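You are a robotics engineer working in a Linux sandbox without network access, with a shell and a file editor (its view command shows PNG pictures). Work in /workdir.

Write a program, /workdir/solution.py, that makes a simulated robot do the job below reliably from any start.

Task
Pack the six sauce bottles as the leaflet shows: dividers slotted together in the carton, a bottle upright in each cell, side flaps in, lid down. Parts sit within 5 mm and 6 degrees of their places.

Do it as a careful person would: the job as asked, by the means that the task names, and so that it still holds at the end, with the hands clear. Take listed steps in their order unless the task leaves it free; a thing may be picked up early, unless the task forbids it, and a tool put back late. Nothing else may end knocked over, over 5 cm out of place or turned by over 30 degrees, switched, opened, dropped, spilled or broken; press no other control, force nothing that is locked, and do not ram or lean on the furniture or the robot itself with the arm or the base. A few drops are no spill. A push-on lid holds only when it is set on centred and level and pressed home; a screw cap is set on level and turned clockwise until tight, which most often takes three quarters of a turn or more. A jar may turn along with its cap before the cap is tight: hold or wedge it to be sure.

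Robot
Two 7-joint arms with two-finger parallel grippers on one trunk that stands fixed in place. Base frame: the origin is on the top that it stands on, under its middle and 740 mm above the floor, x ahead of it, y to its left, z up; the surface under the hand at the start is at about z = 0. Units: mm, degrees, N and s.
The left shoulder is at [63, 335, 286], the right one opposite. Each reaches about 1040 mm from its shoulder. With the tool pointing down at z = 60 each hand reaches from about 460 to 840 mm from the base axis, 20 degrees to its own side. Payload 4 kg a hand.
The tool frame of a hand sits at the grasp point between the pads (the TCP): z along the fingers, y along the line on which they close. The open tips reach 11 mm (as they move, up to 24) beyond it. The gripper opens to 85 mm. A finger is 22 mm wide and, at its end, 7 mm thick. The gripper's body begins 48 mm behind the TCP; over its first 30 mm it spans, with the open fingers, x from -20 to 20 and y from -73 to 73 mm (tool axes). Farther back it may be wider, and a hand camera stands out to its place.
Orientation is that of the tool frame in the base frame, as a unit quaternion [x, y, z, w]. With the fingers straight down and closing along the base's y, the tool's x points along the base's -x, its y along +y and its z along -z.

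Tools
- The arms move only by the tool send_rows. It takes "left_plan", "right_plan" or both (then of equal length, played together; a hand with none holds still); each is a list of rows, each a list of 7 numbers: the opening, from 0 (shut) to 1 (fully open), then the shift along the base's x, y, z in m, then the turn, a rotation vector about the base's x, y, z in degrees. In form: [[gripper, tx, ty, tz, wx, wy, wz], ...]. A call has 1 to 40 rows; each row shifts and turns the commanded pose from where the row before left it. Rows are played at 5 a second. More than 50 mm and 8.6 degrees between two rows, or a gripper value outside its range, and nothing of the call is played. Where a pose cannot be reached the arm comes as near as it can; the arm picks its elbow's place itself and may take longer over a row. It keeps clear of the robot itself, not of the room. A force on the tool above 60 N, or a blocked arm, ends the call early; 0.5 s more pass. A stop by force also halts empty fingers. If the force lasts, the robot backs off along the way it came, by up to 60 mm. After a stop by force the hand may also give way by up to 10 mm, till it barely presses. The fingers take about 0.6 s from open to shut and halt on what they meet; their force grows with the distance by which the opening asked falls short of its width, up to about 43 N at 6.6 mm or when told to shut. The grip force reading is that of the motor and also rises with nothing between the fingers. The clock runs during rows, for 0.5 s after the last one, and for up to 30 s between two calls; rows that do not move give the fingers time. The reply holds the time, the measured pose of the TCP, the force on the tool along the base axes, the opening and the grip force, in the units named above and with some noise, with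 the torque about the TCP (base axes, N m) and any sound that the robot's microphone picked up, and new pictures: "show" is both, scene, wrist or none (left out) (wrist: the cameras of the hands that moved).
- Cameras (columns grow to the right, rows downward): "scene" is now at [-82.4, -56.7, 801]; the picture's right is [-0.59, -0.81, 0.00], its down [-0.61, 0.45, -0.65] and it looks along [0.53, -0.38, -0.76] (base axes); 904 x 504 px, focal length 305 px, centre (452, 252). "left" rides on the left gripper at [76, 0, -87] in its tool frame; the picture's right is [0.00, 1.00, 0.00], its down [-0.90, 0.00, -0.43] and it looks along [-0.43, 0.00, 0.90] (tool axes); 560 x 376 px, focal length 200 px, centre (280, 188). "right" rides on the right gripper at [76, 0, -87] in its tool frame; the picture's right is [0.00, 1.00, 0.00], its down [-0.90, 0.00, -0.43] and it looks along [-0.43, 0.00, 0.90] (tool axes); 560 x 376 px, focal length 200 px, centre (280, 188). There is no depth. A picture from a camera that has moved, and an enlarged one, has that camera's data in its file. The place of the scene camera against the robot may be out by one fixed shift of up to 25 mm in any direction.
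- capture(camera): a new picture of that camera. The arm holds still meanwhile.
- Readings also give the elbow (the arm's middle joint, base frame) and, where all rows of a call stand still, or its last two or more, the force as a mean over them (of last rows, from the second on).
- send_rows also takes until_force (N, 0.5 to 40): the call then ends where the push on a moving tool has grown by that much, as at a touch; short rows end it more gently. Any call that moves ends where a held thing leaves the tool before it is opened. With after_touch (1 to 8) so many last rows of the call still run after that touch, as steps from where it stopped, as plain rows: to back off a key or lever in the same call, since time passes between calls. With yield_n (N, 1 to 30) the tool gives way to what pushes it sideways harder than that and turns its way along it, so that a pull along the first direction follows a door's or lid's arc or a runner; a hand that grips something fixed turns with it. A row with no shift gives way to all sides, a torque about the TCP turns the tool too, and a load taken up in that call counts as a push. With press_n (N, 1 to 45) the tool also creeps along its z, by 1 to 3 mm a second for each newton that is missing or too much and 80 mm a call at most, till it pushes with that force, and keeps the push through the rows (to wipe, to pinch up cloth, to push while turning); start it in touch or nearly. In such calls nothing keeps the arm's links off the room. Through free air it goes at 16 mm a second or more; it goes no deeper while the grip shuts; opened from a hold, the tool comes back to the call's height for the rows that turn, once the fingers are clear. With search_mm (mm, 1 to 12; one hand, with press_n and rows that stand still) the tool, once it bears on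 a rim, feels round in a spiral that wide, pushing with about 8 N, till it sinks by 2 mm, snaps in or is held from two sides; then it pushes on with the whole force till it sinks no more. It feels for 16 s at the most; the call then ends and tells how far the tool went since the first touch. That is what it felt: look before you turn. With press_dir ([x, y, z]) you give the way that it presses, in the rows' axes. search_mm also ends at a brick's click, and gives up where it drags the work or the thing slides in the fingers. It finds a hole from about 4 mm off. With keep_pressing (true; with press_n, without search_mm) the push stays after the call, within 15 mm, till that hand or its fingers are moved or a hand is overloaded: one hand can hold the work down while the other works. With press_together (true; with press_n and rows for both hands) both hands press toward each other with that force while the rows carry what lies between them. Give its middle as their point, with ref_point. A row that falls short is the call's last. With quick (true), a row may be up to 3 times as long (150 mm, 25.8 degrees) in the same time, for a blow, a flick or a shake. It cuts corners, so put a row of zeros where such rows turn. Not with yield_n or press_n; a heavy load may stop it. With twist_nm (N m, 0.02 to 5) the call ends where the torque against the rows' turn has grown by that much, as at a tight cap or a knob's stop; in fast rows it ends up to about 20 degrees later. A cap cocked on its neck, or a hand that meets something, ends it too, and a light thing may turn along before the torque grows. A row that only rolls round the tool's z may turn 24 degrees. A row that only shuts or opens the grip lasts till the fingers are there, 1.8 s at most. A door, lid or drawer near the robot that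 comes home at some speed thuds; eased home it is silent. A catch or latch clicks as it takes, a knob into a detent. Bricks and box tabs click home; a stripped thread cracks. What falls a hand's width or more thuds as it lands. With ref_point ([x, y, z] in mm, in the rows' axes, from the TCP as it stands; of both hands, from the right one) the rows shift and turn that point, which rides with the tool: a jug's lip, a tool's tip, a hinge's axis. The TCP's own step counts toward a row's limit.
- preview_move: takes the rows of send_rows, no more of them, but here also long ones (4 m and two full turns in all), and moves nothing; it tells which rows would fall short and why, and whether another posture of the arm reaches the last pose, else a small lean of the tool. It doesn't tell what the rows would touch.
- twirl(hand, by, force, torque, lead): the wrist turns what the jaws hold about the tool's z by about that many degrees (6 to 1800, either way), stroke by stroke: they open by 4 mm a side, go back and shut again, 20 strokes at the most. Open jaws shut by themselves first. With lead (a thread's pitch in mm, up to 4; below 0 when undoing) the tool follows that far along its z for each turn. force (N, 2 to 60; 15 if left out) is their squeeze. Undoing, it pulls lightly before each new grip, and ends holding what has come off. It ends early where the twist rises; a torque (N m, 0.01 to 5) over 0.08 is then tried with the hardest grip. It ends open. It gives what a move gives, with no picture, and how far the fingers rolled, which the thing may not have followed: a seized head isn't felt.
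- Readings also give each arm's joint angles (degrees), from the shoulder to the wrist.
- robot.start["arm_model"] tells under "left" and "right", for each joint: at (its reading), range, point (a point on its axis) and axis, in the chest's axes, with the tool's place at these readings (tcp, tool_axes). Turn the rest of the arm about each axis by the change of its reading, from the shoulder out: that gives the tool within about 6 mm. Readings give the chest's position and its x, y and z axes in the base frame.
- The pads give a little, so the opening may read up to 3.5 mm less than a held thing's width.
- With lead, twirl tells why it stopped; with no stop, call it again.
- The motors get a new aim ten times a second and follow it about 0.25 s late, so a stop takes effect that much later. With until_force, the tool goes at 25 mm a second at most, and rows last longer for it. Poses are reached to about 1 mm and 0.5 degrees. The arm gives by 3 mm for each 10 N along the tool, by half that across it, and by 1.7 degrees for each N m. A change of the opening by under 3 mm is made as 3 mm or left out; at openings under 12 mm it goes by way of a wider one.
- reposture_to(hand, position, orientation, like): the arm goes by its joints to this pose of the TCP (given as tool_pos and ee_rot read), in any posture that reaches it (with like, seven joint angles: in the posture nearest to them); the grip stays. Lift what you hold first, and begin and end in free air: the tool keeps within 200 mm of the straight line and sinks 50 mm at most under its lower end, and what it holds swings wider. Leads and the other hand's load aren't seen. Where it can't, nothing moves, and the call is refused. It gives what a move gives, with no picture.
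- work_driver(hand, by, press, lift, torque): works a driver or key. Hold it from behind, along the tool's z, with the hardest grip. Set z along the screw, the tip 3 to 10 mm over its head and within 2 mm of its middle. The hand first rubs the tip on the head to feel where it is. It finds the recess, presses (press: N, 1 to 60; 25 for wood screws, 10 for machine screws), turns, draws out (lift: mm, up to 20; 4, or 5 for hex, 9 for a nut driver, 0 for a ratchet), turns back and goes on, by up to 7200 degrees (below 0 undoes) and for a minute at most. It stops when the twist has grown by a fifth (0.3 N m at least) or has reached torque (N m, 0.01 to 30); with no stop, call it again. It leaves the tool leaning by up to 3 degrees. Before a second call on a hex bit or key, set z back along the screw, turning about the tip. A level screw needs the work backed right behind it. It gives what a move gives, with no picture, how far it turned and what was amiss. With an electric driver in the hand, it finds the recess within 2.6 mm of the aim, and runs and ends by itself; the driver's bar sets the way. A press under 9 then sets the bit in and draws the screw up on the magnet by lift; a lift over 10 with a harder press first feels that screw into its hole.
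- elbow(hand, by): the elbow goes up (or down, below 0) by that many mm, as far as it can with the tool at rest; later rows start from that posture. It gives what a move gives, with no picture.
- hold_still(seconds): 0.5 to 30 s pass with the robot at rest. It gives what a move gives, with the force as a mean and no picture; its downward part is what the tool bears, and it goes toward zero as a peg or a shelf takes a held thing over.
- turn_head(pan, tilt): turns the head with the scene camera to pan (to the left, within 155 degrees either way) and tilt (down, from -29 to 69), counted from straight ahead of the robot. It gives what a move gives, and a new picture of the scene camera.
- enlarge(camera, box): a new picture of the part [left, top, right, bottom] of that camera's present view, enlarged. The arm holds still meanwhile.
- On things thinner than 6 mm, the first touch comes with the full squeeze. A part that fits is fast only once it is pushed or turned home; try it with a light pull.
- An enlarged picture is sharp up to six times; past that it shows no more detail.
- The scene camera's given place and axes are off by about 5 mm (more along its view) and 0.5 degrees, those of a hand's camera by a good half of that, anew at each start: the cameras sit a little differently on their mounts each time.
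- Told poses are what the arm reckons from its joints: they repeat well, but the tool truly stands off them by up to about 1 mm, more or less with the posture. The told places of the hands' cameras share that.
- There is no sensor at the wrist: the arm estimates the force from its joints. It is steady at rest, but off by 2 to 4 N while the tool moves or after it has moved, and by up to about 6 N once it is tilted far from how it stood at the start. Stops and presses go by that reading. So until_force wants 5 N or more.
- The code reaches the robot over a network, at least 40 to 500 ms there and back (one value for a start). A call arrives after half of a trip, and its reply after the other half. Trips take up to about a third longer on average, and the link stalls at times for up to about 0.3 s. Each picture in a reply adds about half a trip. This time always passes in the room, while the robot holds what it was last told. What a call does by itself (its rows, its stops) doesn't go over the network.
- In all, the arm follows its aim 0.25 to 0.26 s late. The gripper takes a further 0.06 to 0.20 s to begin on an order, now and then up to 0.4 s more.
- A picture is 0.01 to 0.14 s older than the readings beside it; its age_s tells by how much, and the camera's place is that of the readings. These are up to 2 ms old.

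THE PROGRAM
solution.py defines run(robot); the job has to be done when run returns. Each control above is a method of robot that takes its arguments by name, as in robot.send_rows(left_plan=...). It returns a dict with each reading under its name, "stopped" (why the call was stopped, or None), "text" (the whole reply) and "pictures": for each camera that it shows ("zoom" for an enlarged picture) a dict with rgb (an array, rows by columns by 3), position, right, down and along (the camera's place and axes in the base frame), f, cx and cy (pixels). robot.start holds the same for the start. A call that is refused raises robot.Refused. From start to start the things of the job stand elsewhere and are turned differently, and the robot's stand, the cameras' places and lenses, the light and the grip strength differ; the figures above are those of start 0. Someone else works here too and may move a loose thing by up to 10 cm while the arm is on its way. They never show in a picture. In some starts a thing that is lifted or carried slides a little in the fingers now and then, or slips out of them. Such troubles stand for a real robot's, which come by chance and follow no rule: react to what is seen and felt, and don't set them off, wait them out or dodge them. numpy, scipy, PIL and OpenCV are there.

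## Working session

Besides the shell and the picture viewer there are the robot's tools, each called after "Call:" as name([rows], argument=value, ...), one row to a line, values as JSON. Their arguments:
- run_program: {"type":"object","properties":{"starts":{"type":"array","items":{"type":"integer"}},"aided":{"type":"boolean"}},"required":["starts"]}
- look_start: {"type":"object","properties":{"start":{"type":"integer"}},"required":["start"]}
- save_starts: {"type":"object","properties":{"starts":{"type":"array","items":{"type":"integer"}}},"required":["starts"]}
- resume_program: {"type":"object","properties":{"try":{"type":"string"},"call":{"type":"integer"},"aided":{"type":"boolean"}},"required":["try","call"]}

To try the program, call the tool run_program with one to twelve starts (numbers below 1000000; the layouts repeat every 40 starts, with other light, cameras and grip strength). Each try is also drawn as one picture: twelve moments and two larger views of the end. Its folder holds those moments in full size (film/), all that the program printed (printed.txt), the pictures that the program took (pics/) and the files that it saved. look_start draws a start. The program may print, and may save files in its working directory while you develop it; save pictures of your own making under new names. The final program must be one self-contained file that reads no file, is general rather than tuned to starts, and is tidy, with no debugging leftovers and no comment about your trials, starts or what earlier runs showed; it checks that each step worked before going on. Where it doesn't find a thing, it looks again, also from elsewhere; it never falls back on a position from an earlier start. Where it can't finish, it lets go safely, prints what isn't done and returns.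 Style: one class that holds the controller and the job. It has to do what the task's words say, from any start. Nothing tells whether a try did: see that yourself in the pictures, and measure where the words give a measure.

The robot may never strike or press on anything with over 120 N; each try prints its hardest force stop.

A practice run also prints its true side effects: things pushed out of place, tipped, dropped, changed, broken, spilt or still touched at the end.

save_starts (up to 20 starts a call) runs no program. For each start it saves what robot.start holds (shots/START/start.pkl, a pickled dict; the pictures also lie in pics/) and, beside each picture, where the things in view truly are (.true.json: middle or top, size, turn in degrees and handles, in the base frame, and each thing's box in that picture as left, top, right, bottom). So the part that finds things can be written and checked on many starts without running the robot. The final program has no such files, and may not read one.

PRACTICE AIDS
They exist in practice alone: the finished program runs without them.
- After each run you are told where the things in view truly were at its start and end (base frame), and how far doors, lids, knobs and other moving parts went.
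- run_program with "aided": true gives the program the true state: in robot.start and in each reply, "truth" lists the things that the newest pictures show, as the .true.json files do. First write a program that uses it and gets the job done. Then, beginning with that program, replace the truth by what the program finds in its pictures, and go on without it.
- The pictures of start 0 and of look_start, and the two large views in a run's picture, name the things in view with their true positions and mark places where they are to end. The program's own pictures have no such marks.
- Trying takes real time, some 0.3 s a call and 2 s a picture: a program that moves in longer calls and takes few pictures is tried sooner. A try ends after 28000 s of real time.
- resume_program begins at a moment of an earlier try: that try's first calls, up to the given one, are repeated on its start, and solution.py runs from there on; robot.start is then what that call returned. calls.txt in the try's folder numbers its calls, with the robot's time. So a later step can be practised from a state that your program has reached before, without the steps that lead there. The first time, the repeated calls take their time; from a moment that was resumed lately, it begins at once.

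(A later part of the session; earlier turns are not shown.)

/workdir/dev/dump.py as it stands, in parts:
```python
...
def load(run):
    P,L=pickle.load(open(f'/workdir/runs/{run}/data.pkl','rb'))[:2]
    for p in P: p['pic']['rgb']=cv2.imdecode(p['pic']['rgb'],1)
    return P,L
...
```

View /workdir/runs/040_start319/film.png

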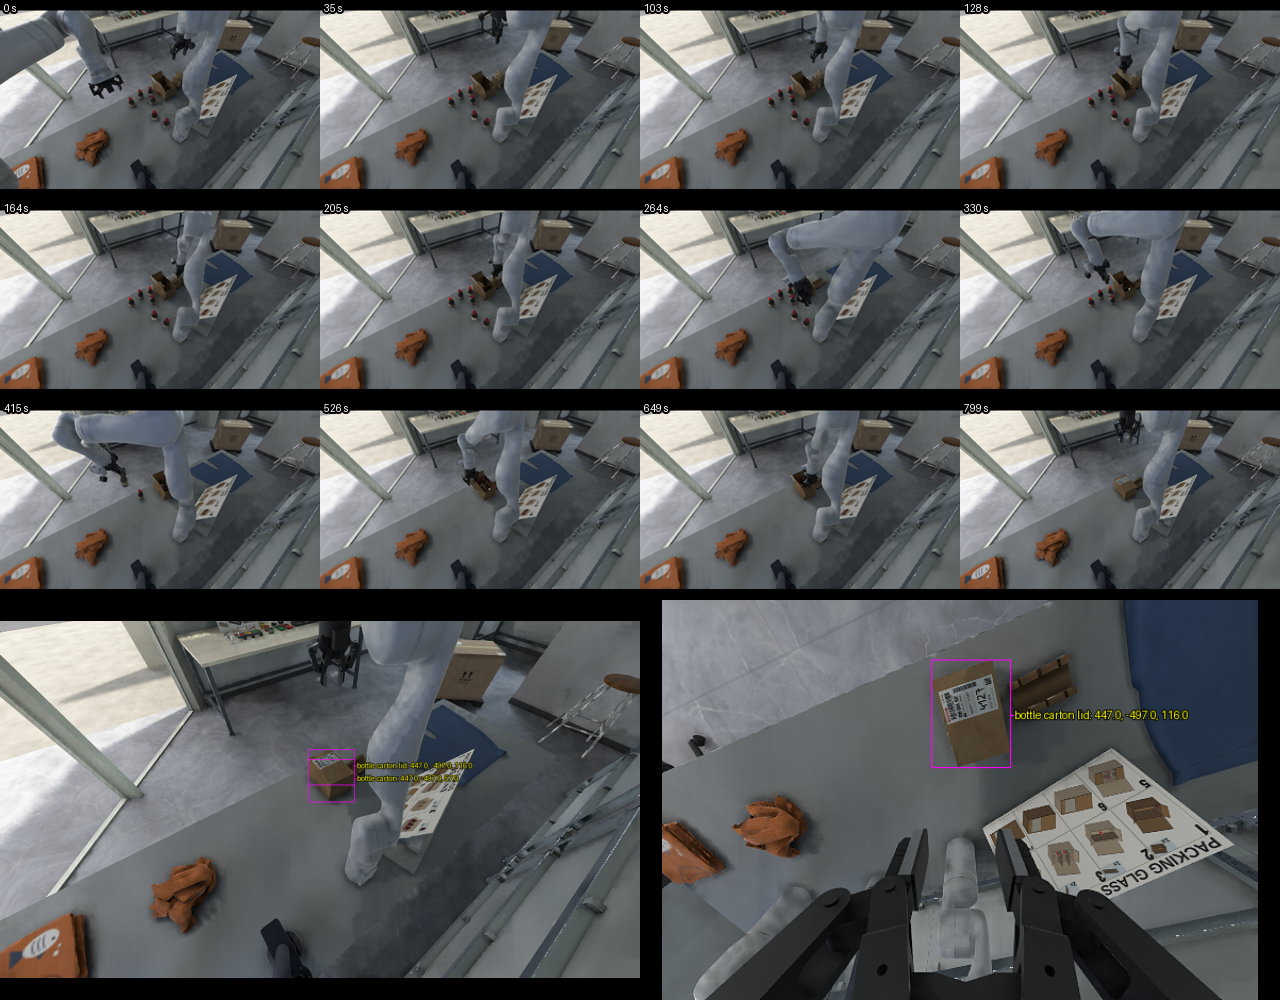

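```bash
cd /workdir/dev; cat > shove.py <<'E'
import sys,pickle,glob,numpy as np
np.set_printoptions(precision=1,suppress=True,linewidth=200)
for g in sys.argv[1:]:
  for f in sorted(glob.glob(f'/workdir/runs/{g}*/data.pkl')):
    P,L=pickle.load(open(f,'rb'))
    c=[(p['kind'],np.r_[p['T']['bottle carton'][0]['centre'][:2],p['T']['bottle carton'][0]['yaw']]) for p in P if 'bottle carton' in p['T']]
    first=c[0][1]; last=c[-1][1]; pre=[v for k,v in c if 'close_lid' in k][0]
    def d(a,b): return '%.0f mm %.0f deg'%(np.linalg.norm((a-b)[:2]),(a[2]-b[2]+90)%180-90)
    print(f[14:-9],'total',d(last,first),'lid',d(last,pre))
E
python shove.py 040
```

```text
040_start300 total 17 mm -8 deg lid 0 mm 0 deg
040_start303 total 7 mm 0 deg lid 0 mm 0 deg
040_start304 total 7 mm -2 deg lid 0 mm 0 deg
040_start305 total 38 mm -1 deg lid 0 mm 0 deg
040_start307 total 11 mm 0 deg lid 0 mm 0 deg
040_start308 total 5 mm -1 deg lid 0 mm 0 deg
040_start309 total 6 mm -3 deg lid 0 mm 0 deg
040_start312 total 8 mm -1 deg lid 0 mm 0 deg
040_start313 total 9 mm -1 deg lid 0 mm 0 deg
040_start314 total 4 mm -1 deg lid 0 mm 0 deg
040_start316 total 6 mm 0 deg lid 0 mm 0 deg
040_start319 total 9 mm -6 deg lid 0 mm 0 deg
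```

```bash
cd /workdir/dev; python - <<'E'
import pickle,numpy as np
np.set_printoptions(precision=1,suppress=True,linewidth=200)
P,L=pickle.load(open('/workdir/runs/040_start300/data.pkl','rb'))
for i in range(508,551):
    n,k,r=L[i]
    if 'right_tool_pos' in r: print(i,n[:6],r['t'],r['right_tool_pos'],r['right_wrist_force'],r['right_width'],r.get('heard') or '')
E
```

```text
508 repost 1047.8 [341.9, -396.7, 304.6] [-0.5, 1.6, -1.3] 0.0 
509 send_r 1048.9 [341.3, -395.6, 305.5] [-1.1, 0.1, -0.1] 50.5 
511 send_r 1052.5 [302.6, -396.5, 219.3] [0.2, -0.5, -1.2] 50.5 
512 send_r 1054.8 [302.7, -396.4, 219.4] [-0.1, -0.7, -1.1] 2.6 
513 send_r 1055.8 [301.1, -396.3, 219.2] [0.5, 0.2, -0.5] 2.6 
514 send_r 1056.7 [299.0, -396.6, 219.2] [-0.2, 1.1, -0.9] 2.6 
515 send_r 1057.7 [297.6, -396.5, 219.0] [0.4, 2.0, 0.5] 2.6 
516 send_r 1058.6 [295.4, -396.4, 219.0] [0.4, 1.3, -1.3] 2.6 
517 send_r 1059.6 [294.0, -396.7, 219.0] [1.8, 2.1, 0.0] 2.6 
518 send_r 1060.5 [292.5, -396.6, 218.9] [3.1, 0.4, 0.3] 2.6 
519 send_r 1061.5 [291.1, -396.7, 218.8] [3.2, 1.4, 4.3] 3.3 
520 send_r 1062.4 [289.4, -397.0, 219.6] [3.5, 0.6, 5.6] 3.3 
521 send_r 1063.3 [287.1, -397.2, 220.4] [4.0, 1.3, 8.8] 3.3 
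522 send_r 1064.3 [285.8, -397.6, 220.5] [4.7, -0.4, 9.6] 3.6 
523 send_r 1065.2 [284.0, -397.5, 221.0] [3.6, -0.2, 10.4] 4.0 
524 send_r 1066.2 [282.2, -397.7, 221.7] [5.1, 0.9, 12.7] 4.0 
525 send_r 1067.1 [280.7, -398.1, 221.6] [5.5, -0.5, 16.1] 4.3 
526 send_r 1069.9 [280.4, -398.0, 221.3] [4.7, -1.0, 14.3] 5.0 
527 send_r 1072.6 [280.0, -398.0, 220.6] [4.1, -1.1, 12.7] 5.0 
528 send_r 1075.4 [279.7, -397.8, 220.1] [3.4, -1.0, 11.1] 4.3 
529 send_r 1078.1 [279.5, -397.7, 219.5] [2.9, -1.0, 9.5] 4.3 
530 send_r 1080.9 [279.2, -397.5, 219.0] [2.3, -0.9, 7.8] 4.3 
531 send_r 1083.6 [279.3, -397.3, 218.4] [1.7, -0.8, 6.2] 4.3 
532 send_r 1086.4 [278.8, -397.1, 217.9] [0.3, -0.9, 5.0] 4.0 
533 send_r 1087.3 [277.1, -397.0, 218.0] [2.7, -0.1, 7.8] 4.0 
534 send_r 1088.3 [275.4, -397.0, 217.9] [1.6, 0.9, 8.2] 4.3 
535 send_r 1091.0 [274.4, -397.1, 217.1] [-2.0, 0.3, 5.6] 3.6 
536 send_r 1092.0 [272.9, -396.8, 216.7] [-3.1, -0.4, 7.6] 4.0 
537 send_r 1092.9 [271.0, -396.9, 216.1] [-3.0, 1.0, 7.7] 3.6 
538 send_r 1093.8 [268.5, -396.9, 215.5] [-4.5, -0.3, 8.2] 3.6 
539 send_r 1094.8 [266.5, -396.8, 214.8] [-5.4, -0.1, 6.8] 3.3 
540 send_r 1095.7 [264.7, -396.6, 214.0] [-6.6, -0.1, 4.2] 3.3 
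541 send_r 1096.7 [263.3, -396.6, 213.1] [-5.6, -0.2, 4.0] 3.3 
542 send_r 1097.6 [261.8, -396.7, 212.4] [-5.9, -0.9, 4.4] 2.6 
543 send_r 1098.6 [259.9, -396.6, 211.4] [-4.1, -0.3, 2.7] 2.6 
544 send_r 1099.5 [258.0, -396.6, 210.8] [-5.1, -0.1, 1.4] 2.6 
545 send_r 1100.7 [257.9, -395.3, 208.0] [-0.4, -0.5, -1.2] 13.9 
546 send_r 1102.0 [226.4, -396.7, 222.3] [1.9, -0.6, 1.5] 40.3 
547 send_r 1104.8 [183.2, -395.1, 149.1] [-0.8, -0.3, -0.2] 39.9 
548 send_r 1107.7 [183.9, -395.3, 142.0] [-1.1, 0.4, 2.0] 39.9 thud
549 hold_s 1118.2 [183.9, -395.2, 142.0] [-1.1, 0.6, 1.8] 39.9 
550 send_r 1125.0 [207.9, -395.1, 204.7] [0.4, 0.0, -1.8] 39.9 
```

```bash
cd /workdir/dev; python - <<'E'
import ast,re
src=open('p3.py').read(); t=ast.parse(src)
print('long',[i+1 for i,l in enumerate(src.split('\n')) if len(l)>120])
names=[n.id for n in ast.walk(t) if isinstance(n,ast.Name) and isinstance(n.ctx,ast.Load)]
attrs=[n.attr for n in ast.walk(t) if isinstance(n,ast.Attribute) and isinstance(n.ctx,ast.Load)]
for n in t.body:
    if isinstance(n,ast.Assign):
        for x in ast.walk(n.targets[0]):
            if isinstance(x,ast.Name) and x.id not in names: print('unused const',x.id)
    if isinstance(n,ast.ClassDef):
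        for f in n.body:
            if isinstance(f,ast.FunctionDef):
                if f.name not in attrs and f.name!='__init__': print('unused method',f.name)
                loads={x.id for x in ast.walk(f) if isinstance(x,ast.Name) and isinstance(x.ctx,ast.Load)}
                stores={x.id for x in ast.walk(f) if isinstance(x,ast.Name) and isinstance(x.ctx,ast.Store)}|{a.arg for a in f.args.args}
                u=stores-loads-{'_','self'}
                if u: print('unused in',f.name,u)
for n in ast.walk(t):
    if isinstance(n,ast.Call) and getattr(n.func,'id','')=='SimpleNamespace':
        for k in n.keywords:
            if k.arg not in attrs: print('unused field',k.arg)
print([l.strip() for l in src.split('\n') if '#' in l and '-----' not in l])
print(re.findall(r'truth|open\(|pickle|print\(.*',src))
E
cp p3.py ../solution.py; python -c "import sys; sys.path.insert(0,'/workdir'); import solution; print('ok')"
```

```text
long []
['JAWS, TIP, PAD = 85.0, 24.0, 12.0  # full opening; finger tips and pad middles beyond the TCP', 'JOINT_LOW = np.array([-170, -100, 20, -150, 10, -200])  # all joints but the third, which is planned at 0', 'CRUISE = 250.0  # height that clears the open lid', "CAP = 93.0  # height of a cap's middle over the bottle's foot", '# Rings round a bottle by radius (negative: its far side) and height, and how red and how light they should look.', "SWING = range(135, 54, -10)  # the lid's angles while its crease is worked", "SEATED = 16.0  # a part may have slid this far down the fingers when it meets the carton's floor", "if self.tilt(grasp) > 15:  # the bottle's shoulder hides its label", "step = int(self.width() < thickness + 1.5)  # wait while the flaps' resistance pries the fingers open"]
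['print(f"Setback: {trouble}")', 'print(f"The hand could not withdraw: {trouble}")', 'print("Not done: " + ", ".join(step[0] for step in steps))', 'print("The bottles are packed, the side flaps are in and the lid is down.")']
ok
```

Call:
run_program(starts=[400,401,402,403,404,405,406,407,408,409,410,411])

```text
start 400: the program ran to its end; ended at 810 s after 377 calls; force stops 0; side effects: none; picture: runs/041_start400/film.png
truly, at the start (base frame, mm): bottle carton middle [350.0, -521.0, 57.0], turned 84.0 degrees; long divider middle [378.0, -753.0, 50.0], turned -151.0 degrees; short divider middle [356.0, -713.0, 50.0], turned -151.0 degrees; short divider middle [334.0, -674.0, 50.0], turned -151.0 degrees; sauce bottle middle [506.0, -402.0, 52.0], turned -105.0 degrees; sauce bottle middle [458.0, -301.0, 52.0], turned 161.0 degrees; sauce bottle middle [363.0, -368.0, 52.0], turned -24.0 degrees; sauce bottle middle [147.0, -417.0, 52.0], turned 158.0 degrees; sauce bottle middle [505.0, -559.0, 52.0], turned -124.0 degrees; sauce bottle middle [453.0, -231.0, 52.0], turned 1.0 degrees; bottle carton lid middle [271.0, -512.0, 169.0], turned to 112.0 degrees (shut 0.0, open 170.0); bottle carton first side flap middle [340.0, -618.0, 132.0], turned to 118.0 degrees (shut 0.0, open 170.0); leaflet middle [98.0, -732.0, 133.0], turned 105.0 degrees; orange t-shirt middle [340.0, 86.0, 28.0], its own corners (two of the hem, then the upper outer ends) [[403.0, 68.0, 2.0], [374.0, 155.0, 2.0], [344.0, 182.0, 1.0], [384.0, 4.0, 1.0]], the middle of its top edge [240.0, 107.0, 2.0], 20% lying open; bottle carton second side flap middle [361.0, -424.0, 132.0], turned to 118.0 degrees (shut 0.0, open 170.0); divider rest middle [356.0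, -713.0, 12.0], turned 119.0 degrees
truly, at the end (base frame, mm): bottle carton middle [353.0, -522.0, 57.0], turned 83.0 degrees; long divider middle [353.0, -522.0, 45.0], turned 83.0 degrees; sauce bottle middle [332.0, -463.0, 55.0], turned 113.0 degrees; sauce bottle middle [380.0, -526.0, 55.0], turned 79.0 degrees; sauce bottle middle [388.0, -467.0, 55.0], turned -166.0 degrees; sauce bottle middle [323.0, -520.0, 55.0], turned -120.0 degrees; sauce bottle middle [316.0, -575.0, 55.0], turned -161.0 degrees; sauce bottle middle [374.0, -583.0, 55.0], turned -141.0 degrees; bottle carton second side flap middle [361.0, -458.0, 112.0], turned to 0.5 degrees (shut 0.0, open 170.0); bottle carton lid middle [353.0, -522.0, 116.0], turned to 0.0 degrees (shut 0.0, open 170.0)
truly, parts that move: bottle carton lid turns from 0 (shut) to 170 (open) degrees: 112 at the start, -0 to 134.9 on the way, 0 at the end; bottle carton first side flap turns from 0 (shut) to 170 (open) degrees: 118 at the start, -0 to 118.5 on the way, 0.5 at the end; bottle carton second side flap turns from 0 (shut) to 170 (open) degrees: 118 at the start, 0.2 to 118.5 on the way, 0.5 at the end
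The bottles are packed, the side flaps are in and the lid is down.

start 401: the program ran to its end; ended at 870 s after 372 calls; force stops 0; side effects: none; picture: runs/041_start401/film.png
truly, at the start (base frame, mm): bottle carton middle [331.0, -539.0, 57.0], turned 69.0 degrees; long divider middle [382.0, -814.0, 50.0], turned 176.0 degrees; short divider middle [385.0, -769.0, 50.0], turned 176.0 degrees; short divider middle [389.0, -724.0, 50.0], turned 176.0 degrees; sauce bottle middle [515.0, -466.0, 52.0], turned 150.0 degrees; sauce bottle middle [493.0, -296.0, 52.0], turned 61.0 degrees; sauce bottle middle [194.0, -582.0, 52.0], turned -8.0 degrees; sauce bottle middle [213.0, -148.0, 52.0], turned -172.0 degrees; sauce bottle middle [475.0, -188.0, 52.0], turned -112.0 degrees; sauce bottle middle [340.0, -331.0, 52.0], turned 166.0 degrees; bottle carton first side flap middle [297.0, -630.0, 132.0], turned to 118.0 degrees (shut 0.0, open 170.0); leaflet middle [47.0, -687.0, 133.0], turned 91.0 degrees; bottle carton lid middle [256.0, -510.0, 169.0], turned to 112.0 degrees (shut 0.0, open 170.0); divider rest middle [385.0, -769.0, 12.0], turned 86.0 degrees; orange t-shirt middle [340.0, 86.0, 28.0], its own corners (two of the hem, then the upper outer ends) [[403.0, 68.0, 2.0], [374.0, 155.0, 2.0], [344.0, 182.0, 1.0], [384.0, 4.0, 1.0]], the middle of its top edge [240.0, 107.0, 2.0], 20% lying open; bottle carton second side flap middle [365.0, -447.0, 132.0], turned to 118.0 degrees (shut 0.0, open 170.0)
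truly, at the end (base frame, mm): bottle carton middle [341.0, -538.0, 57.0], turned 69.0 degrees; sauce bottle middle [294.0, -582.0, 55.0], turned 99.0 degrees; sauce bottle middle [368.0, -548.0, 55.0], turned 40.0 degrees; sauce bottle middle [336.0, -474.0, 55.0], turned 62.0 degrees; sauce bottle middle [391.0, -494.0, 55.0], turned 85.0 degrees; bottle carton lid middle [341.0, -538.0, 116.0], turned to 0.0 degrees (shut 0.0, open 170.0)
truly, parts that move: bottle carton first side flap turns from 0 (shut) to 170 (open) degrees: 118 at the start, 0.5 to 119.1 on the way, 0.5 at the end; bottle carton lid turns from 0 (shut) to 170 (open) degrees: 112 at the start, -0 to 134.6 on the way, 0 at the end; bottle carton second side flap turns from 0 (shut) to 170 (open) degrees: 118 at the start, 0.5 to 119.1 on the way, 0.5 at the end
The bottles are packed, the side flaps are in and the lid is down.

start 402: the program ran to its end; ended at 929 s after 426 calls; force stops 0; side effects: none; picture: runs/041_start402/film.png
truly, at the start (base frame, mm): bottle carton middle [309.0, -532.0, 57.0], turned 79.0 degrees; long divider middle [227.0, -778.0, 50.0], turned 172.0 degrees; short divider middle [233.0, -733.0, 50.0], turned 172.0 degrees; short divider middle [240.0, -689.0, 50.0], turned 172.0 degrees; sauce bottle middle [428.0, -363.0, 52.0], turned -29.0 degrees; sauce bottle middle [358.0, -175.0, 52.0], turned 59.0 degrees; sauce bottle middle [493.0, -270.0, 52.0], turned -58.0 degrees; sauce bottle middle [159.0, -273.0, 52.0], turned 34.0 degrees; sauce bottle middle [329.0, -347.0, 52.0], turned -178.0 degrees; sauce bottle middle [240.0, -266.0, 52.0], turned 149.0 degrees; bottle carton second side flap middle [328.0,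 -436.0, 132.0], turned to 118.0 degrees (shut 0.0, open 170.0); bottle carton first side flap middle [290.0, -627.0, 132.0], turned to 118.0 degrees (shut 0.0, open 170.0); bottle carton lid middle [230.0, -516.0, 169.0], turned to 112.0 degrees (shut 0.0, open 170.0); divider rest middle [233.0, -733.0, 12.0], turned 82.0 degrees; orange t-shirt middle [290.0, 136.0, 28.0], its own corners (two of the hem, then the upper outer ends) [[353.0, 118.0, 2.0], [324.0, 205.0, 2.0], [294.0, 232.0, 1.0], [334.0, 54.0, 1.0]], the middle of its top edge [190.0, 157.0, 2.0], 20% lying open
truly, at the end (base frame, mm): bottle carton middle [312.0, -531.0, 57.0], turned 79.0 degrees; sauce bottle middle [294.0, -469.0, 55.0], turned -176.0 degrees; sauce bottle middle [329.0, -594.0, 55.0], turned -104.0 degrees; sauce bottle middle [273.0, -581.0, 55.0], turned -142.0 degrees; sauce bottle middle [341.0, -538.0, 55.0], turned 173.0 degrees; sauce bottle middle [352.0, -481.0, 55.0], turned 64.0 degrees; bottle carton lid middle [312.0, -531.0, 116.0], turned to 0.0 degrees (shut 0.0, open 170.0)
truly, parts that move: bottle carton second side flap turns from 0 (shut) to 170 (open) degrees: 118 at the start, 0.3 to 118.9 on the way, 0.5 at the end; bottle carton first side flap turns from 0 (shut) to 170 (open) degrees: 118 at the start, -0 to 118.9 on the way, 0.5 at the end; bottle carton lid turns from 0 (shut) to 170 (open) degrees: 112 at the start, -0 to 135 on the way, 0 at the end
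Setback: a part slipped out of the fingers
The bottles are packed, the side flaps are in and the lid is down.

start 403: the program ran to its end; ended at 837 s after 376 calls; force stops 0; side effects: none; picture: runs/041_start403/film.png
truly, at the start (base frame, mm): bottle carton middle [232.0, -500.0, 57.0], turned 93.0 degrees; long divider middle [303.0, -739.0, 50.0], turned 168.0 degrees; short divider middle [312.0, -695.0, 50.0], turned 168.0 degrees; short divider middle [321.0, -651.0, 50.0], turned 168.0 degrees; sauce bottle middle [345.0, -245.0, 52.0], turned -122.0 degrees; sauce bottle middle [88.0, -432.0, 52.0], turned -44.0 degrees; sauce bottle middle [244.0, -301.0, 52.0], turned 163.0 degrees; sauce bottle middle [250.0, -176.0, 52.0], turned 37.0 degrees; sauce bottle middle [369.0, -393.0, 52.0], turned -94.0 degrees; sauce bottle middle [-49.0, -330.0, 52.0], turned 67.0 degrees; bottle carton first side flap middle [237.0, -598.0, 132.0], turned to 118.0 degrees (shut 0.0, open 170.0); leaflet middle [-4.0, -733.0, 133.0], turned 96.0 degrees; bottle carton lid middle [152.0, -505.0, 169.0], turned to 112.0 degrees (shut 0.0, open 170.0); divider rest middle [312.0, -695.0, 12.0], turned 78.0 degrees; bottle carton second side flap middle [226.0, -403.0, 132.0], turned to 118.0 degrees (shut 0.0, open 170.0)
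truly, at the end (base frame, mm): bottle carton middle [241.0, -503.0, 57.0], turned 93.0 degrees; sauce bottle middle [208.0, -448.0, 55.0], turned -105.0 degrees; sauce bottle middle [271.0, -560.0, 55.0], turned -165.0 degrees; sauce bottle middle [270.0, -500.0, 55.0], turned -51.0 degrees; sauce bottle middle [215.0, -563.0, 55.0], turned -121.0 degrees; bottle carton lid middle [241.0, -503.0, 116.0], turned to 0.0 degrees (shut 0.0, open 170.0); bottle carton second side flap middle [238.0, -438.0, 112.0], turned to 0.5 degrees (shut 0.0, open 170.0)
truly, parts that move: bottle carton first side flap turns from 0 (shut) to 170 (open) degrees: 118 at the start, 0.5 to 118.9 on the way, 0.5 at the end; bottle carton lid turns from 0 (shut) to 170 (open) degrees: 112 at the start, -0 to 135 on the way, 0 at the end; bottle carton second side flap turns from 0 (shut) to 170 (open) degrees: 118 at the start, 0.5 to 118.9 on the way, 0.5 at the end
The bottles are packed, the side flaps are in and the lid is down.

start 404: the program ran to its end; ended at 822 s after 379 calls; force stops 0; side effects: none; picture: runs/041_start404/film.png
truly, at the start (base frame, mm): bottle carton middle [315.0, -416.0, 57.0], turned 99.0 degrees; long divider middle [435.0, -739.0, 50.0], turned -165.0 degrees; short divider middle [423.0, -696.0, 50.0], turned -165.0 degrees; short divider middle [411.0, -652.0, 50.0], turned -165.0 degrees; sauce bottle middle [367.0, -237.0, 52.0], turned 16.0 degrees; sauce bottle middle [444.0, -303.0, 52.0], turned 113.0 degrees; sauce bottle middle [272.0, -90.0, 52.0], turned 54.0 degrees; sauce bottle middle [496.0, -482.0, 52.0], turned 162.0 degrees; sauce bottle middle [437.0, -391.0, 52.0], turned -112.0 degrees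; sauce bottle middle [217.0, -265.0, 52.0], turned 114.0 degrees; bottle carton first side flap middle [331.0, -512.0, 132.0], turned to 118.0 degrees (shut 0.0, open 170.0); divider rest middle [423.0, -696.0, 12.0], turned 105.0 degrees; bottle carton lid middle [237.0, -428.0, 169.0], turned to 112.0 degrees (shut 0.0, open 170.0); bottle carton second side flap middle [300.0, -319.0, 132.0], turned to 118.0 degrees (shut 0.0, open 170.0); orange t-shirt middle [290.0, 136.0, 28.0], its own corners (two of the hem, then the upper outer ends) [[353.0, 118.0, 2.0], [324.0, 205.0, 2.0], [294.0, 232.0, 1.0], [334.0, 54.0, 1.0]], the middle of its top edge [190.0, 157.0, 2.0], 20% lying open
truly, at the end (base frame, mm): bottle carton middle [323.0, -416.0, 57.0], turned 100.0 degrees; short divider middle [319.0, -387.0, 45.0], turned -171.0 degrees; sauce bottle middle [342.0, -353.0, 55.0], turned -64.0 degrees; sauce bottle middle [285.0, -363.0, 55.0], turned -12.0 degrees; sauce bottle middle [351.0, -412.0, 55.0], turned 18.0 degrees; sauce bottle middle [304.0, -478.0, 55.0], turned 127.0 degrees; sauce bottle middle [362.0, -467.0, 55.0], turned 138.0 degrees; sauce bottle middle [294.0, -420.0, 55.0], turned 48.0 degrees; bottle carton lid middle [323.0, -416.0, 116.0], turned to 0.0 degrees (shut 0.0, open 170.0); bottle carton second side flap middle [313.0, -352.0, 112.0], turned to 0.5 degrees (shut 0.0, open 170.0)
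truly, parts that move: bottle carton first side flap turns from 0 (shut) to 170 (open) degrees: 118 at the start, 0 to 118.9 on the way, 0.5 at the end; bottle carton lid turns from 0 (shut) to 170 (open) degrees: 112 at the start, -0 to 135 on the way, 0 at the end; bottle carton second side flap turns from 0 (shut) to 170 (open) degrees: 118 at the start, 0.5 to 118.9 on the way, 0.5 at the end
The bottles are packed, the side flaps are in and the lid is down.

start 405: the program ran to its end; ended at 817 s after 383 calls; force stops 0; side effects: none; picture: runs/041_start405/film.png
truly, at the start (base frame, mm): bottle carton middle [456.0, -476.0, 57.0], turned 179.0 degrees; long divider middle [365.0, -757.0, 50.0], turned 156.0 degrees; short divider middle [383.0, -715.0, 50.0], turned 156.0 degrees; short divider middle [401.0, -674.0, 50.0], turned 156.0 degrees; sauce bottle middle [471.0, -240.0, 52.0], turned 80.0 degrees; sauce bottle middle [499.0, -356.0, 52.0], turned 82.0 degrees; sauce bottle middle [357.0, -301.0, 52.0], turned -147.0 degrees; sauce bottle middle [280.0, -422.0, 52.0], turned 173.0 degrees; sauce bottle middle [377.0, -223.0, 52.0], turned 4.0 degrees; sauce bottle middle [283.0, -78.0, 52.0], turned -23.0 degrees; leaflet middle [93.0, -681.0, 133.0], turned 77.0 degrees; bottle carton second side flap middle [358.0, -474.0, 132.0], turned to 118.0 degrees (shut 0.0, open 170.0); bottle carton lid middle [454.0, -556.0, 169.0], turned to 112.0 degrees (shut 0.0, open 170.0); divider rest middle [383.0, -715.0, 12.0], turned 66.0 degrees; orange t-shirt middle [340.0, 186.0, 28.0], its own corners (two of the hem, then the upper outer ends) [[403.0, 168.0, 2.0], [374.0, 255.0, 2.0], [344.0, 282.0, 1.0], [384.0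, 104.0, 1.0]], the middle of its top edge [240.0, 207.0, 2.0], 20% lying open
truly, at the end (base frame, mm): bottle carton middle [459.0, -471.0, 57.0], turned 178.0 degrees; sauce bottle middle [401.0, -499.0, 55.0], turned 3.0 degrees; sauce bottle middle [515.0, -501.0, 55.0], turned 111.0 degrees; sauce bottle middle [516.0, -444.0, 55.0], turned -178.0 degrees; sauce bottle middle [458.0, -501.0, 55.0], turned -69.0 degrees; sauce bottle middle [401.0, -442.0, 55.0], turned 18.0 degrees; sauce bottle middle [458.0, -442.0, 55.0], turned -114.0 degrees; bottle carton lid middle [459.0, -471.0, 116.0], turned to 0.0 degrees (shut 0.0, open 170.0); bottle carton second side flap middle [394.0, -469.0, 112.0], turned to 0.5 degrees (shut 0.0, open 170.0); bottle carton first side flap middle [523.0, -473.0, 112.0], turned to 0.5 degrees (shut 0.0, open 170.0)
truly, parts that move: bottle carton second side flap turns from 0 (shut) to 170 (open) degrees: 118 at the start, 0.5 to 118.9 on the way, 0.5 at the end; bottle carton lid turns from 0 (shut) to 170 (open) degrees: 112 at the start, -0 to 135.2 on the way, 0 at the end; bottle carton first side flap turns from 0 (shut) to 170 (open) degrees: 118 at the start, 0.3 to 118.8 on the way, 0.5 at the end
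The bottles are packed, the side flaps are in and the lid is down.

start 406: the program ran to its end; ended at 853 s after 376 calls; force stops 0; side effects: none; picture: runs/041_start406/film.png
truly, at the start (base frame, mm): bottle carton middle [388.0, -383.0, 57.0], turned -100.0 degrees; long divider middle [430.0, -637.0, 50.0], turned 149.0 degrees; short divider middle [453.0, -599.0, 50.0], turned 149.0 degrees; short divider middle [476.0, -560.0, 50.0], turned 149.0 degrees; sauce bottle middle [438.0, -219.0, 52.0], turned 153.0 degrees; sauce bottle middle [170.0, -269.0, 52.0], turned 145.0 degrees; sauce bottle middle [520.0, -301.0, 52.0], turned 138.0 degrees; sauce bottle middle [345.0, -174.0, 52.0], turned -17.0 degrees; sauce bottle middle [291.0, -578.0, 52.0], turned -110.0 degrees; sauce bottle middle [277.0, -73.0, 52.0], turned -73.0 degrees; bottle carton lid middle [467.0, -397.0, 169.0], turned to 112.0 degrees (shut 0.0, open 170.0); bottle carton second side flap middle [371.0, -479.0, 132.0], turned to 118.0 degrees (shut 0.0, open 170.0); bottle carton first side flap middle [405.0, -287.0, 132.0], turned to 118.0 degrees (shut 0.0, open 170.0); divider rest middle [453.0, -599.0, 12.0], turned 59.0 degrees; leaflet middle [104.0, -650.0, 133.0], turned 101.0 degrees; orange t-shirt middle [340.0, 186.0, 28.0], its own corners (two of the hem, then the upper outer ends) [[403.0, 168.0, 2.0], [374.0, 255.0, 2.0], [344.0, 282.0, 1.0], [384.0, 104.0, 1.0]], the middle of its top edge [240.0, 207.0, 2.0], 20% lying open
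truly, at the end (base frame, mm): bottle carton middle [383.0, -384.0, 57.0], turned -101.0 degrees; short divider middle [388.0, -356.0, 45.0], turned -10.0 degrees; short divider middle [377.0, -412.0, 45.0], turned -11.0 degrees; sauce bottle middle [423.0, -334.0, 55.0], turned -98.0 degrees; sauce bottle middle [402.0, -445.0, 55.0], turned -174.0 degrees; sauce bottle middle [367.0, -323.0, 55.0], turned 1.0 degrees; sauce bottle middle [354.0, -381.0, 55.0], turned -75.0 degrees; sauce bottle middle [343.0, -435.0, 55.0], turned 171.0 degrees; bottle carton second side flap middle [371.0, -448.0, 112.0], turned to 0.5 degrees (shut 0.0, open 170.0); bottle carton lid middle [383.0, -384.0, 116.0], turned to 0.0 degrees (shut 0.0, open 170.0); bottle carton first side flap middle [395.0, -321.0, 112.0], turned to 0.5 degrees (shut 0.0, open 170.0)
truly, parts that move: bottle carton lid turns from 0 (shut) to 170 (open) degrees: 112 at the start, -0 to 134.9 on the way, 0 at the end; bottle carton second side flap turns from 0 (shut) to 170 (open) degrees: 118 at the start, 0 to 118.7 on the way, 0.5 at the end; bottle carton first side flap turns from 0 (shut) to 170 (open) degrees: 118 at the start, 0.5 to 118.7 on the way, 0.5 at the end
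The bottles are packed, the side flaps are in and the lid is down.

start 407: the program ran to its end; ended at 926 s after 380 calls; force stops 0; side effects: none; picture: runs/041_start407/film.png
truly, at the start (base frame, mm): bottle carton middle [470.0, -491.0, 57.0], turned 28.0 degrees; long divider middle [294.0, -705.0, 50.0], turned 178.0 degrees; short divider middle [296.0, -660.0, 50.0], turned 178.0 degrees; short divider middle [298.0, -616.0, 50.0], turned 178.0 degrees; sauce bottle middle [547.0, -214.0, 52.0], turned -117.0 degrees; sauce bottle middle [370.0, -344.0, 52.0], turned -167.0 degrees; sauce bottle middle [542.0, -135.0, 52.0], turned -120.0 degrees; sauce bottle middle [255.0, -317.0, 52.0], turned 79.0 degrees; sauce bottle middle [242.0, -468.0, 52.0], turned -174.0 degrees; sauce bottle middle [434.0, -67.0, 52.0], turned -151.0 degrees; leaflet middle [34.0, -632.0, 133.0], turned 85.0 degrees; bottle carton first side flap middle [384.0, -537.0, 132.0], turned to 118.0 degrees (shut 0.0, open 170.0); divider rest middle [296.0, -660.0, 12.0], turned 88.0 degrees; bottle carton lid middle [432.0, -421.0, 169.0], turned to 112.0 degrees (shut 0.0, open 170.0); orange t-shirt middle [340.0, 186.0, 28.0], its own corners (two of the hem, then the upper outer ends) [[403.0, 168.0, 2.0], [374.0, 255.0, 2.0], [344.0, 282.0, 1.0], [384.0, 104.0, 1.0]], the middle of its top edge [240.0, 207.0, 2.0], 20% lying open
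truly, at the end (base frame, mm): bottle carton middle [473.0, -495.0, 57.0], turned 28.0 degrees; sauce bottle middle [511.0, -444.0, 55.0], turned 16.0 degrees; sauce bottle middle [487.0, -520.0, 55.0], turned 55.0 degrees; sauce bottle middle [408.0, -497.0, 55.0], turned -46.0 degrees; sauce bottle middle [459.0, -468.0, 55.0], turned 33.0 degrees; sauce bottle middle [434.0, -547.0, 55.0], turned -147.0 degrees; sauce bottle middle [537.0, -494.0, 55.0], turned -123.0 degrees; bottle carton lid middle [473.0, -495.0, 116.0], turned to 0.0 degrees (shut 0.0, open 170.0); bottle carton second side flap middle [530.0, -465.0, 112.0], turned to 0.5 degrees (shut 0.0, open 170.0)
truly, parts that move: bottle carton first side flap turns from 0 (shut) to 170 (open) degrees: 118 at the start, 0.5 to 118.7 on the way, 0.5 at the end; bottle carton lid turns from 0 (shut) to 170 (open) degrees: 112 at the start, -0 to 135.2 on the way, 0 at the end; bottle carton second side flap turns from 0 (shut) to 170 (open) degrees: 118 at the start, 0.5 to 118.7 on the way, 0.5 at the end
The bottles are packed, the side flaps are in and the lid is down.

start 408: the program ran to its end; ended at 775 s after 378 calls; force stops 0; side effects: none; picture: runs/041_start408/film.png
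truly, at the start (base frame, mm): bottle carton middle [341.0, -450.0, 57.0], turned 21.0 degrees; long divider middle [321.0, -784.0, 50.0], turned 160.0 degrees; short divider middle [336.0, -742.0, 50.0], turned 160.0 degrees; short divider middle [351.0, -699.0, 50.0], turned 160.0 degrees; sauce bottle middle [514.0, -502.0, 52.0], turned 80.0 degrees; sauce bottle middle [422.0, -269.0, 52.0], turned 84.0 degrees; sauce bottle middle [427.0, -193.0, 52.0], turned -129.0 degrees; sauce bottle middle [341.0, -184.0, 52.0], turned 0.0 degrees; sauce bottle middle [544.0, -331.0, 52.0], turned -72.0 degrees; sauce bottle middle [170.0, -327.0, 52.0], turned -166.0 degrees; leaflet middle [65.0, -712.0, 133.0], turned 103.0 degrees; bottle carton first side flap middle [250.0, -486.0, 132.0], turned to 118.0 degrees (shut 0.0, open 170.0); bottle carton lid middle [312.0, -376.0, 169.0], turned to 112.0 degrees (shut 0.0, open 170.0); orange t-shirt middle [340.0, 86.0, 28.0], its own corners (two of the hem, then the upper outer ends) [[403.0, 68.0, 2.0], [374.0, 155.0, 2.0], [344.0, 182.0, 1.0], [384.0, 4.0, 1.0]], the middle of its top edge [240.0, 107.0, 2.0], 20% lying open; divider rest middle [336.0, -742.0, 12.0], turned 70.0 degrees; bottle carton second side flap middle [432.0, -414.0, 132.0], turned to 118.0 degrees (shut 0.0, open 170.0)
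truly, at the end (base frame, mm): bottle carton middle [345.0, -456.0, 57.0], turned 22.0 degrees; sauce bottle middle [387.0, -408.0, 55.0], turned 74.0 degrees; sauce bottle middle [356.0, -482.0, 55.0], turned 16.0 degrees; sauce bottle middle [410.0, -462.0, 55.0], turned -88.0 degrees; sauce bottle middle [302.0, -504.0, 55.0], turned -38.0 degrees; sauce bottle middle [280.0, -451.0, 55.0], turned 160.0 degrees; bottle carton lid middle [345.0, -456.0, 116.0], turned to 0.0 degrees (shut 0.0, open 170.0)
truly, parts that move: bottle carton first side flap turns from 0 (shut) to 170 (open) degrees: 118 at the start, -0 to 118.6 on the way, 0.5 at the end; bottle carton lid turns from 0 (shut) to 170 (open) degrees: 112 at the start, -0 to 134.6 on the way, 0 at the end; bottle carton second side flap turns from 0 (shut) to 170 (open) degrees: 118 at the start, -0 to 118.6 on the way, 0.5 at the end
The bottles are packed, the side flaps are in and the lid is down.

start 409: the program ran to its end; ended at 820 s after 380 calls; force stops 0; side effects: none; picture: runs/041_start409/film.png
truly, at the start (base frame, mm): bottle carton middle [225.0, 70.0, 57.0], turned -11.0 degrees; long divider middle [290.0, -432.0, 50.0], turned -144.0 degrees; short divider middle [264.0, -396.0, 50.0], turned -144.0 degrees; short divider middle [237.0, -360.0, 50.0], turned -144.0 degrees; sauce bottle middle [292.0, -124.0, 52.0], turned -19.0 degrees; sauce bottle middle [319.0, 248.0, 52.0], turned -5.0 degrees; sauce bottle middle [278.0, -223.0, 52.0], turned -15.0 degrees; sauce bottle middle [142.0, -74.0, 52.0], turned 129.0 degrees; sauce bottle middle [161.0, -209.0, 52.0], turned -86.0 degrees; sauce bottle middle [70.0, 192.0, 52.0], turned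 -13.0 degrees; bottle carton second side flap middle [321.0, 52.0, 132.0], turned to 118.0 degrees (shut 0.0, open 170.0); divider rest middle [264.0, -396.0, 12.0], turned 126.0 degrees; bottle carton lid middle [240.0, 148.0, 169.0], turned to 112.0 degrees (shut 0.0, open 170.0)
truly, at the end (base frame, mm): bottle carton middle [226.0, 62.0, 57.0], turned -11.0 degrees; long divider middle [225.0, 62.0, 45.0], turned 169.0 degrees
truly, parts that move: bottle carton second side flap turns from 0 (shut) to 170 (open) degrees: 118 at the start, -0 to 119.1 on the way, 0.5 at the end; bottle carton lid turns from 0 (shut) to 170 (open) degrees: 112 at the start, -0 to 134.9 on the way, 0 at the end; bottle carton first side flap turns from 0 (shut) to 170 (open) degrees: 118 at the start, 0.5 to 119.1 on the way, 0.5 at the end
The bottles are packed, the side flaps are in and the lid is down.

start 410: the program ran to its end; ended at 840 s after 380 calls; force stops 0; side effects: none; picture: runs/041_start410/film.png
truly, at the start (base frame, mm): bottle carton middle [258.0, -418.0, 57.0], turned -99.0 degrees; long divider middle [367.0, -649.0, 50.0], turned -173.0 degrees; short divider middle [362.0, -605.0, 50.0], turned -173.0 degrees; short divider middle [357.0, -560.0, 50.0], turned -173.0 degrees; sauce bottle middle [542.0, -394.0, 52.0], turned 114.0 degrees; sauce bottle middle [506.0, -289.0, 52.0], turned 145.0 degrees; sauce bottle middle [469.0, -482.0, 52.0], turned -8.0 degrees; sauce bottle middle [425.0, -94.0, 52.0], turned 45.0 degrees; sauce bottle middle [174.0, -241.0, 52.0], turned -25.0 degrees; sauce bottle middle [427.0, -237.0, 52.0], turned 93.0 degrees; bottle carton lid middle [336.0, -430.0, 169.0], turned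 to 112.0 degrees (shut 0.0, open 170.0); bottle carton second side flap middle [243.0, -514.0, 132.0], turned to 118.0 degrees (shut 0.0, open 170.0); divider rest middle [362.0, -605.0, 12.0], turned 97.0 degrees; bottle carton first side flap middle [272.0, -322.0, 132.0], turned to 118.0 degrees (shut 0.0, open 170.0); orange t-shirt middle [340.0, 186.0, 28.0], its own corners (two of the hem, then the upper outer ends) [[403.0, 168.0, 2.0], [374.0, 255.0, 2.0], [344.0, 282.0, 1.0], [384.0, 104.0, 1.0]], the middle of its top edge [240.0, 207.0, 2.0], 20% lying open; leaflet middle [36.0, -623.0, 133.0], turned 87.0 degrees
truly, at the end (base frame, mm): bottle carton middle [265.0, -385.0, 57.0], turned -99.0 degrees; short divider middle [261.0, -414.0, 45.0], turned -8.0 degrees; sauce bottle middle [304.0, -333.0, 55.0], turned 151.0 degrees; sauce bottle middle [286.0, -447.0, 55.0], turned 1.0 degrees; sauce bottle middle [294.0, -390.0, 55.0], turned 178.0 degrees; sauce bottle middle [236.0, -383.0, 55.0], turned 51.0 degrees; sauce bottle middle [230.0, -439.0, 55.0], turned 130.0 degrees; bottle carton lid middle [265.0, -385.0, 116.0], turned to 0.0 degrees (shut 0.0, open 170.0); bottle carton first side flap middle [275.0, -322.0, 112.0], turned to 0.5 degrees (shut 0.0, open 170.0)
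truly, parts that move: bottle carton lid turns from 0 (shut) to 170 (open) degrees: 112 at the start, -0 to 134.9 on the way, 0 at the end; bottle carton second side flap turns from 0 (shut) to 170 (open) degrees: 118 at the start, 0.5 to 123.9 on the way, 0.5 at the end; bottle carton first side flap turns from 0 (shut) to 170 (open) degrees: 118 at the start, 0.5 to 124.3 on the way, 0.5 at the end
The bottles are packed, the side flaps are in and the lid is down.

start 411: the program ran to its end; ended at 852 s after 382 calls; force stops 0; side effects: none; picture: runs/041_start411/film.png
truly, at the start (base frame, mm): bottle carton middle [310.0, -325.0, 57.0], turned 84.0 degrees; long divider middle [427.0, -594.0, 50.0], turned 179.0 degrees; short divider middle [428.0, -549.0, 50.0], turned 179.0 degrees; short divider middle [429.0, -504.0, 50.0], turned 179.0 degrees; sauce bottle middle [493.0, -80.0, 52.0], turned -62.0 degrees; sauce bottle middle [458.0, -355.0, 52.0], turned 38.0 degrees; sauce bottle middle [242.0, -488.0, 52.0], turned 127.0 degrees; sauce bottle middle [244.0, 46.0, 52.0], turned -42.0 degrees; sauce bottle middle [489.0, -268.0, 52.0], turned 112.0 degrees; sauce bottle middle [51.0, -183.0, 52.0], turned 161.0 degrees; bottle carton first side flap middle [300.0, -422.0, 132.0], turned to 118.0 degrees (shut 0.0, open 170.0); bottle carton second side flap middle [320.0, -228.0, 132.0], turned to 118.0 degrees (shut 0.0, open 170.0); bottle carton lid middle [230.0, -317.0, 169.0], turned to 112.0 degrees (shut 0.0, open 170.0); divider rest middle [428.0, -549.0, 12.0], turned 89.0 degrees; leaflet middle [68.0, -627.0, 133.0], turned 91.0 degrees
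truly, at the end (base frame, mm): bottle carton middle [318.0, -326.0, 57.0], turned 83.0 degrees; long divider middle [318.0, -327.0, 45.0], turned -97.0 degrees; short divider middle [315.0, -355.0, 45.0], turned 174.0 degrees; short divider middle [321.0, -298.0, 45.0], turned 174.0 degrees; sauce bottle middle [298.0, -265.0, 55.0], turned 111.0 degrees; sauce bottle middle [341.0, -388.0, 55.0], turned 61.0 degrees; sauce bottle middle [355.0, -272.0, 55.0], turned -166.0 degrees; sauce bottle middle [283.0, -379.0, 55.0], turned 31.0 degrees; bottle carton lid middle [318.0, -326.0, 116.0], turned to 0.0 degrees (shut 0.0, open 170.0); bottle carton second side flap middle [325.0, -262.0, 112.0], turned to 0.5 degrees (shut 0.0, open 170.0)
truly, parts that move: bottle carton first side flap turns from 0 (shut) to 170 (open) degrees: 118 at the start, 0.1 to 119.2 on the way, 0.5 at the end; bottle carton second side flap turns from 0 (shut) to 170 (open) degrees: 118 at the start, 0.1 to 119.3 on the way, 0.5 at the end; bottle carton lid turns from 0 (shut) to 170 (open) degrees: 112 at the start, -0 to 134.8 on the way, 0 at the end
The bottles are packed, the side flaps are in and the lid is down.
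```

```bash
cd /workdir/dev; cat > meas.py <<'E'
import numpy as np
CELLS=np.array([(-58,29),(58,29),(0,29),(-58,-29),(58,-29),(0,-29)])
def show(D):
  for s,(c,bs,ds) in D.items():
    a=np.radians(c[2]); R=np.array([[np.cos(a),-np.sin(a)],[np.sin(a),np.cos(a)]])
    o=['%.1f'%np.linalg.norm(CELLS-(np.array(b)-c[:2])@R,axis=1).min() for b in bs]
    d=['%.1fmm/%.0fdeg'%(np.linalg.norm(np.array([(0,0),(29,0),(-29,0)])-(np.array(x[:2])-c[:2])@R,axis=1).min(),(x[2]-c[2]+45)%90-45) for x in ds]
    print(s,'bottles',*o,'| dividers',*d)
if __name__=='__main__': show({
400:((353,-522,83),[(332,-463),(380,-526),(388,-467),(323,-520),(316,-575),(374,-583)],[(353,-522,83)]),
401:((341,-538,69),[(294,-582),(368,-548),(336,-474),(391,-494)],[]),
402:((312,-531,79),[(294,-469),(329,-594),(273,-581),(341,-538),(352,-481)],[]),
403:((241,-503,93),[(208,-448),(271,-560),(270,-500),(215,-563)],[]),
404:((323,-416,100),[(342,-353),(285,-363),(351,-412),(304,-478),(362,-467),(294,-420)],[(319,-387,-171)]),
405:((459,-471,178),[(401,-499),(515,-501),(516,-444),(458,-501),(401,-442),(458,-442)],[]),
406:((383,-384,-101),[(423,-334),(402,-445),(367,-323),(354,-381),(343,-435)],[(388,-356,-10),(377,-412,-11)]),
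407:((473,-495,28),[(511,-444),(487,-520),(408,-497),(459,-468),(434,-547),(537,-494)],[]),
408:((345,-456,22),[(387,-408),(356,-482),(410,-462),(302,-504),(280,-451)],[]),
409:((226,62,-11),[],[(225,62,169)]),
410:((265,-385,-99),[(304,-333),(286,-447),(294,-390),(236,-383),(230,-439)],[(261,-414,-8)]),
411:((318,-326,83),[(298,-265),(341,-388),(355,-272),(283,-379)],[(318,-327,-97),(315,-355,174),(321,-298,174)])})
E
python meas.py; ls ../runs/041_start409/pics | tail -32 | tr '\n' ' '; cat ../runs/041_start409/pics/$(ls ../runs/041_start409/pics | grep json | tail -1)
```

```text
400 bottles 2.2 1.8 1.3 2.0 1.5 0.7 | dividers 0.0mm/0deg
401 bottles 0.9 0.4 1.4 2.2 | dividers
402 bottles 0.8 0.7 1.5 1.6 1.5 | dividers
403 bottles 1.7 2.1 1.5 0.6 | dividers
404 bottles 1.0 1.1 1.2 0.5 1.1 1.1 | dividers 1.1mm/-1deg
405 bottles 1.4 1.4 2.0 1.0 2.3 2.0 | dividers
406 bottles 1.5 2.2 2.0 2.6 0.6 | dividers 0.7mm/1deg 0.7mm/0deg
407 bottles 1.9 0.7 0.4 1.4 1.6 1.0 | dividers
408 bottles 1.1 0.9 0.9 0.6 0.4 | dividers
409 bottles | dividers 1.0mm/0deg
410 bottles 1.5 1.4 0.6 2.6 3.0 | dividers 0.6mm/1deg
411 bottles 1.7 1.6 1.1 1.3 | dividers 1.0mm/0deg 0.6mm/1deg 0.9mm/1deg
270_right.json 270_right.png 275_right.json 275_right.png 279_right.json 279_right.png 282_right.json 282_right.png 285_right.json 285_right.png 286_right.json 286_right.png 290_right.json 290_right.png 335_right.json 335_right.png 338_right.json 338_right.png 342_right.json 342_right.png 351_right.json 351_right.png 354_right.json 354_right.png 364_right.json 364_right.png 367_right.json 367_right.png 417_right.json 417_right.png 420_right.json 420_right.png {"position": [209.6, 107.7, 395.2], "right": [0.9245, 0.3811, 0.0001], "down": [0.3445, -0.8358, 0.4275], "along": [0.163, -0.3952, -0.904], "f":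 200.0, "cx": 280.0, "cy": 188.0, "age_s": 0.026}
```

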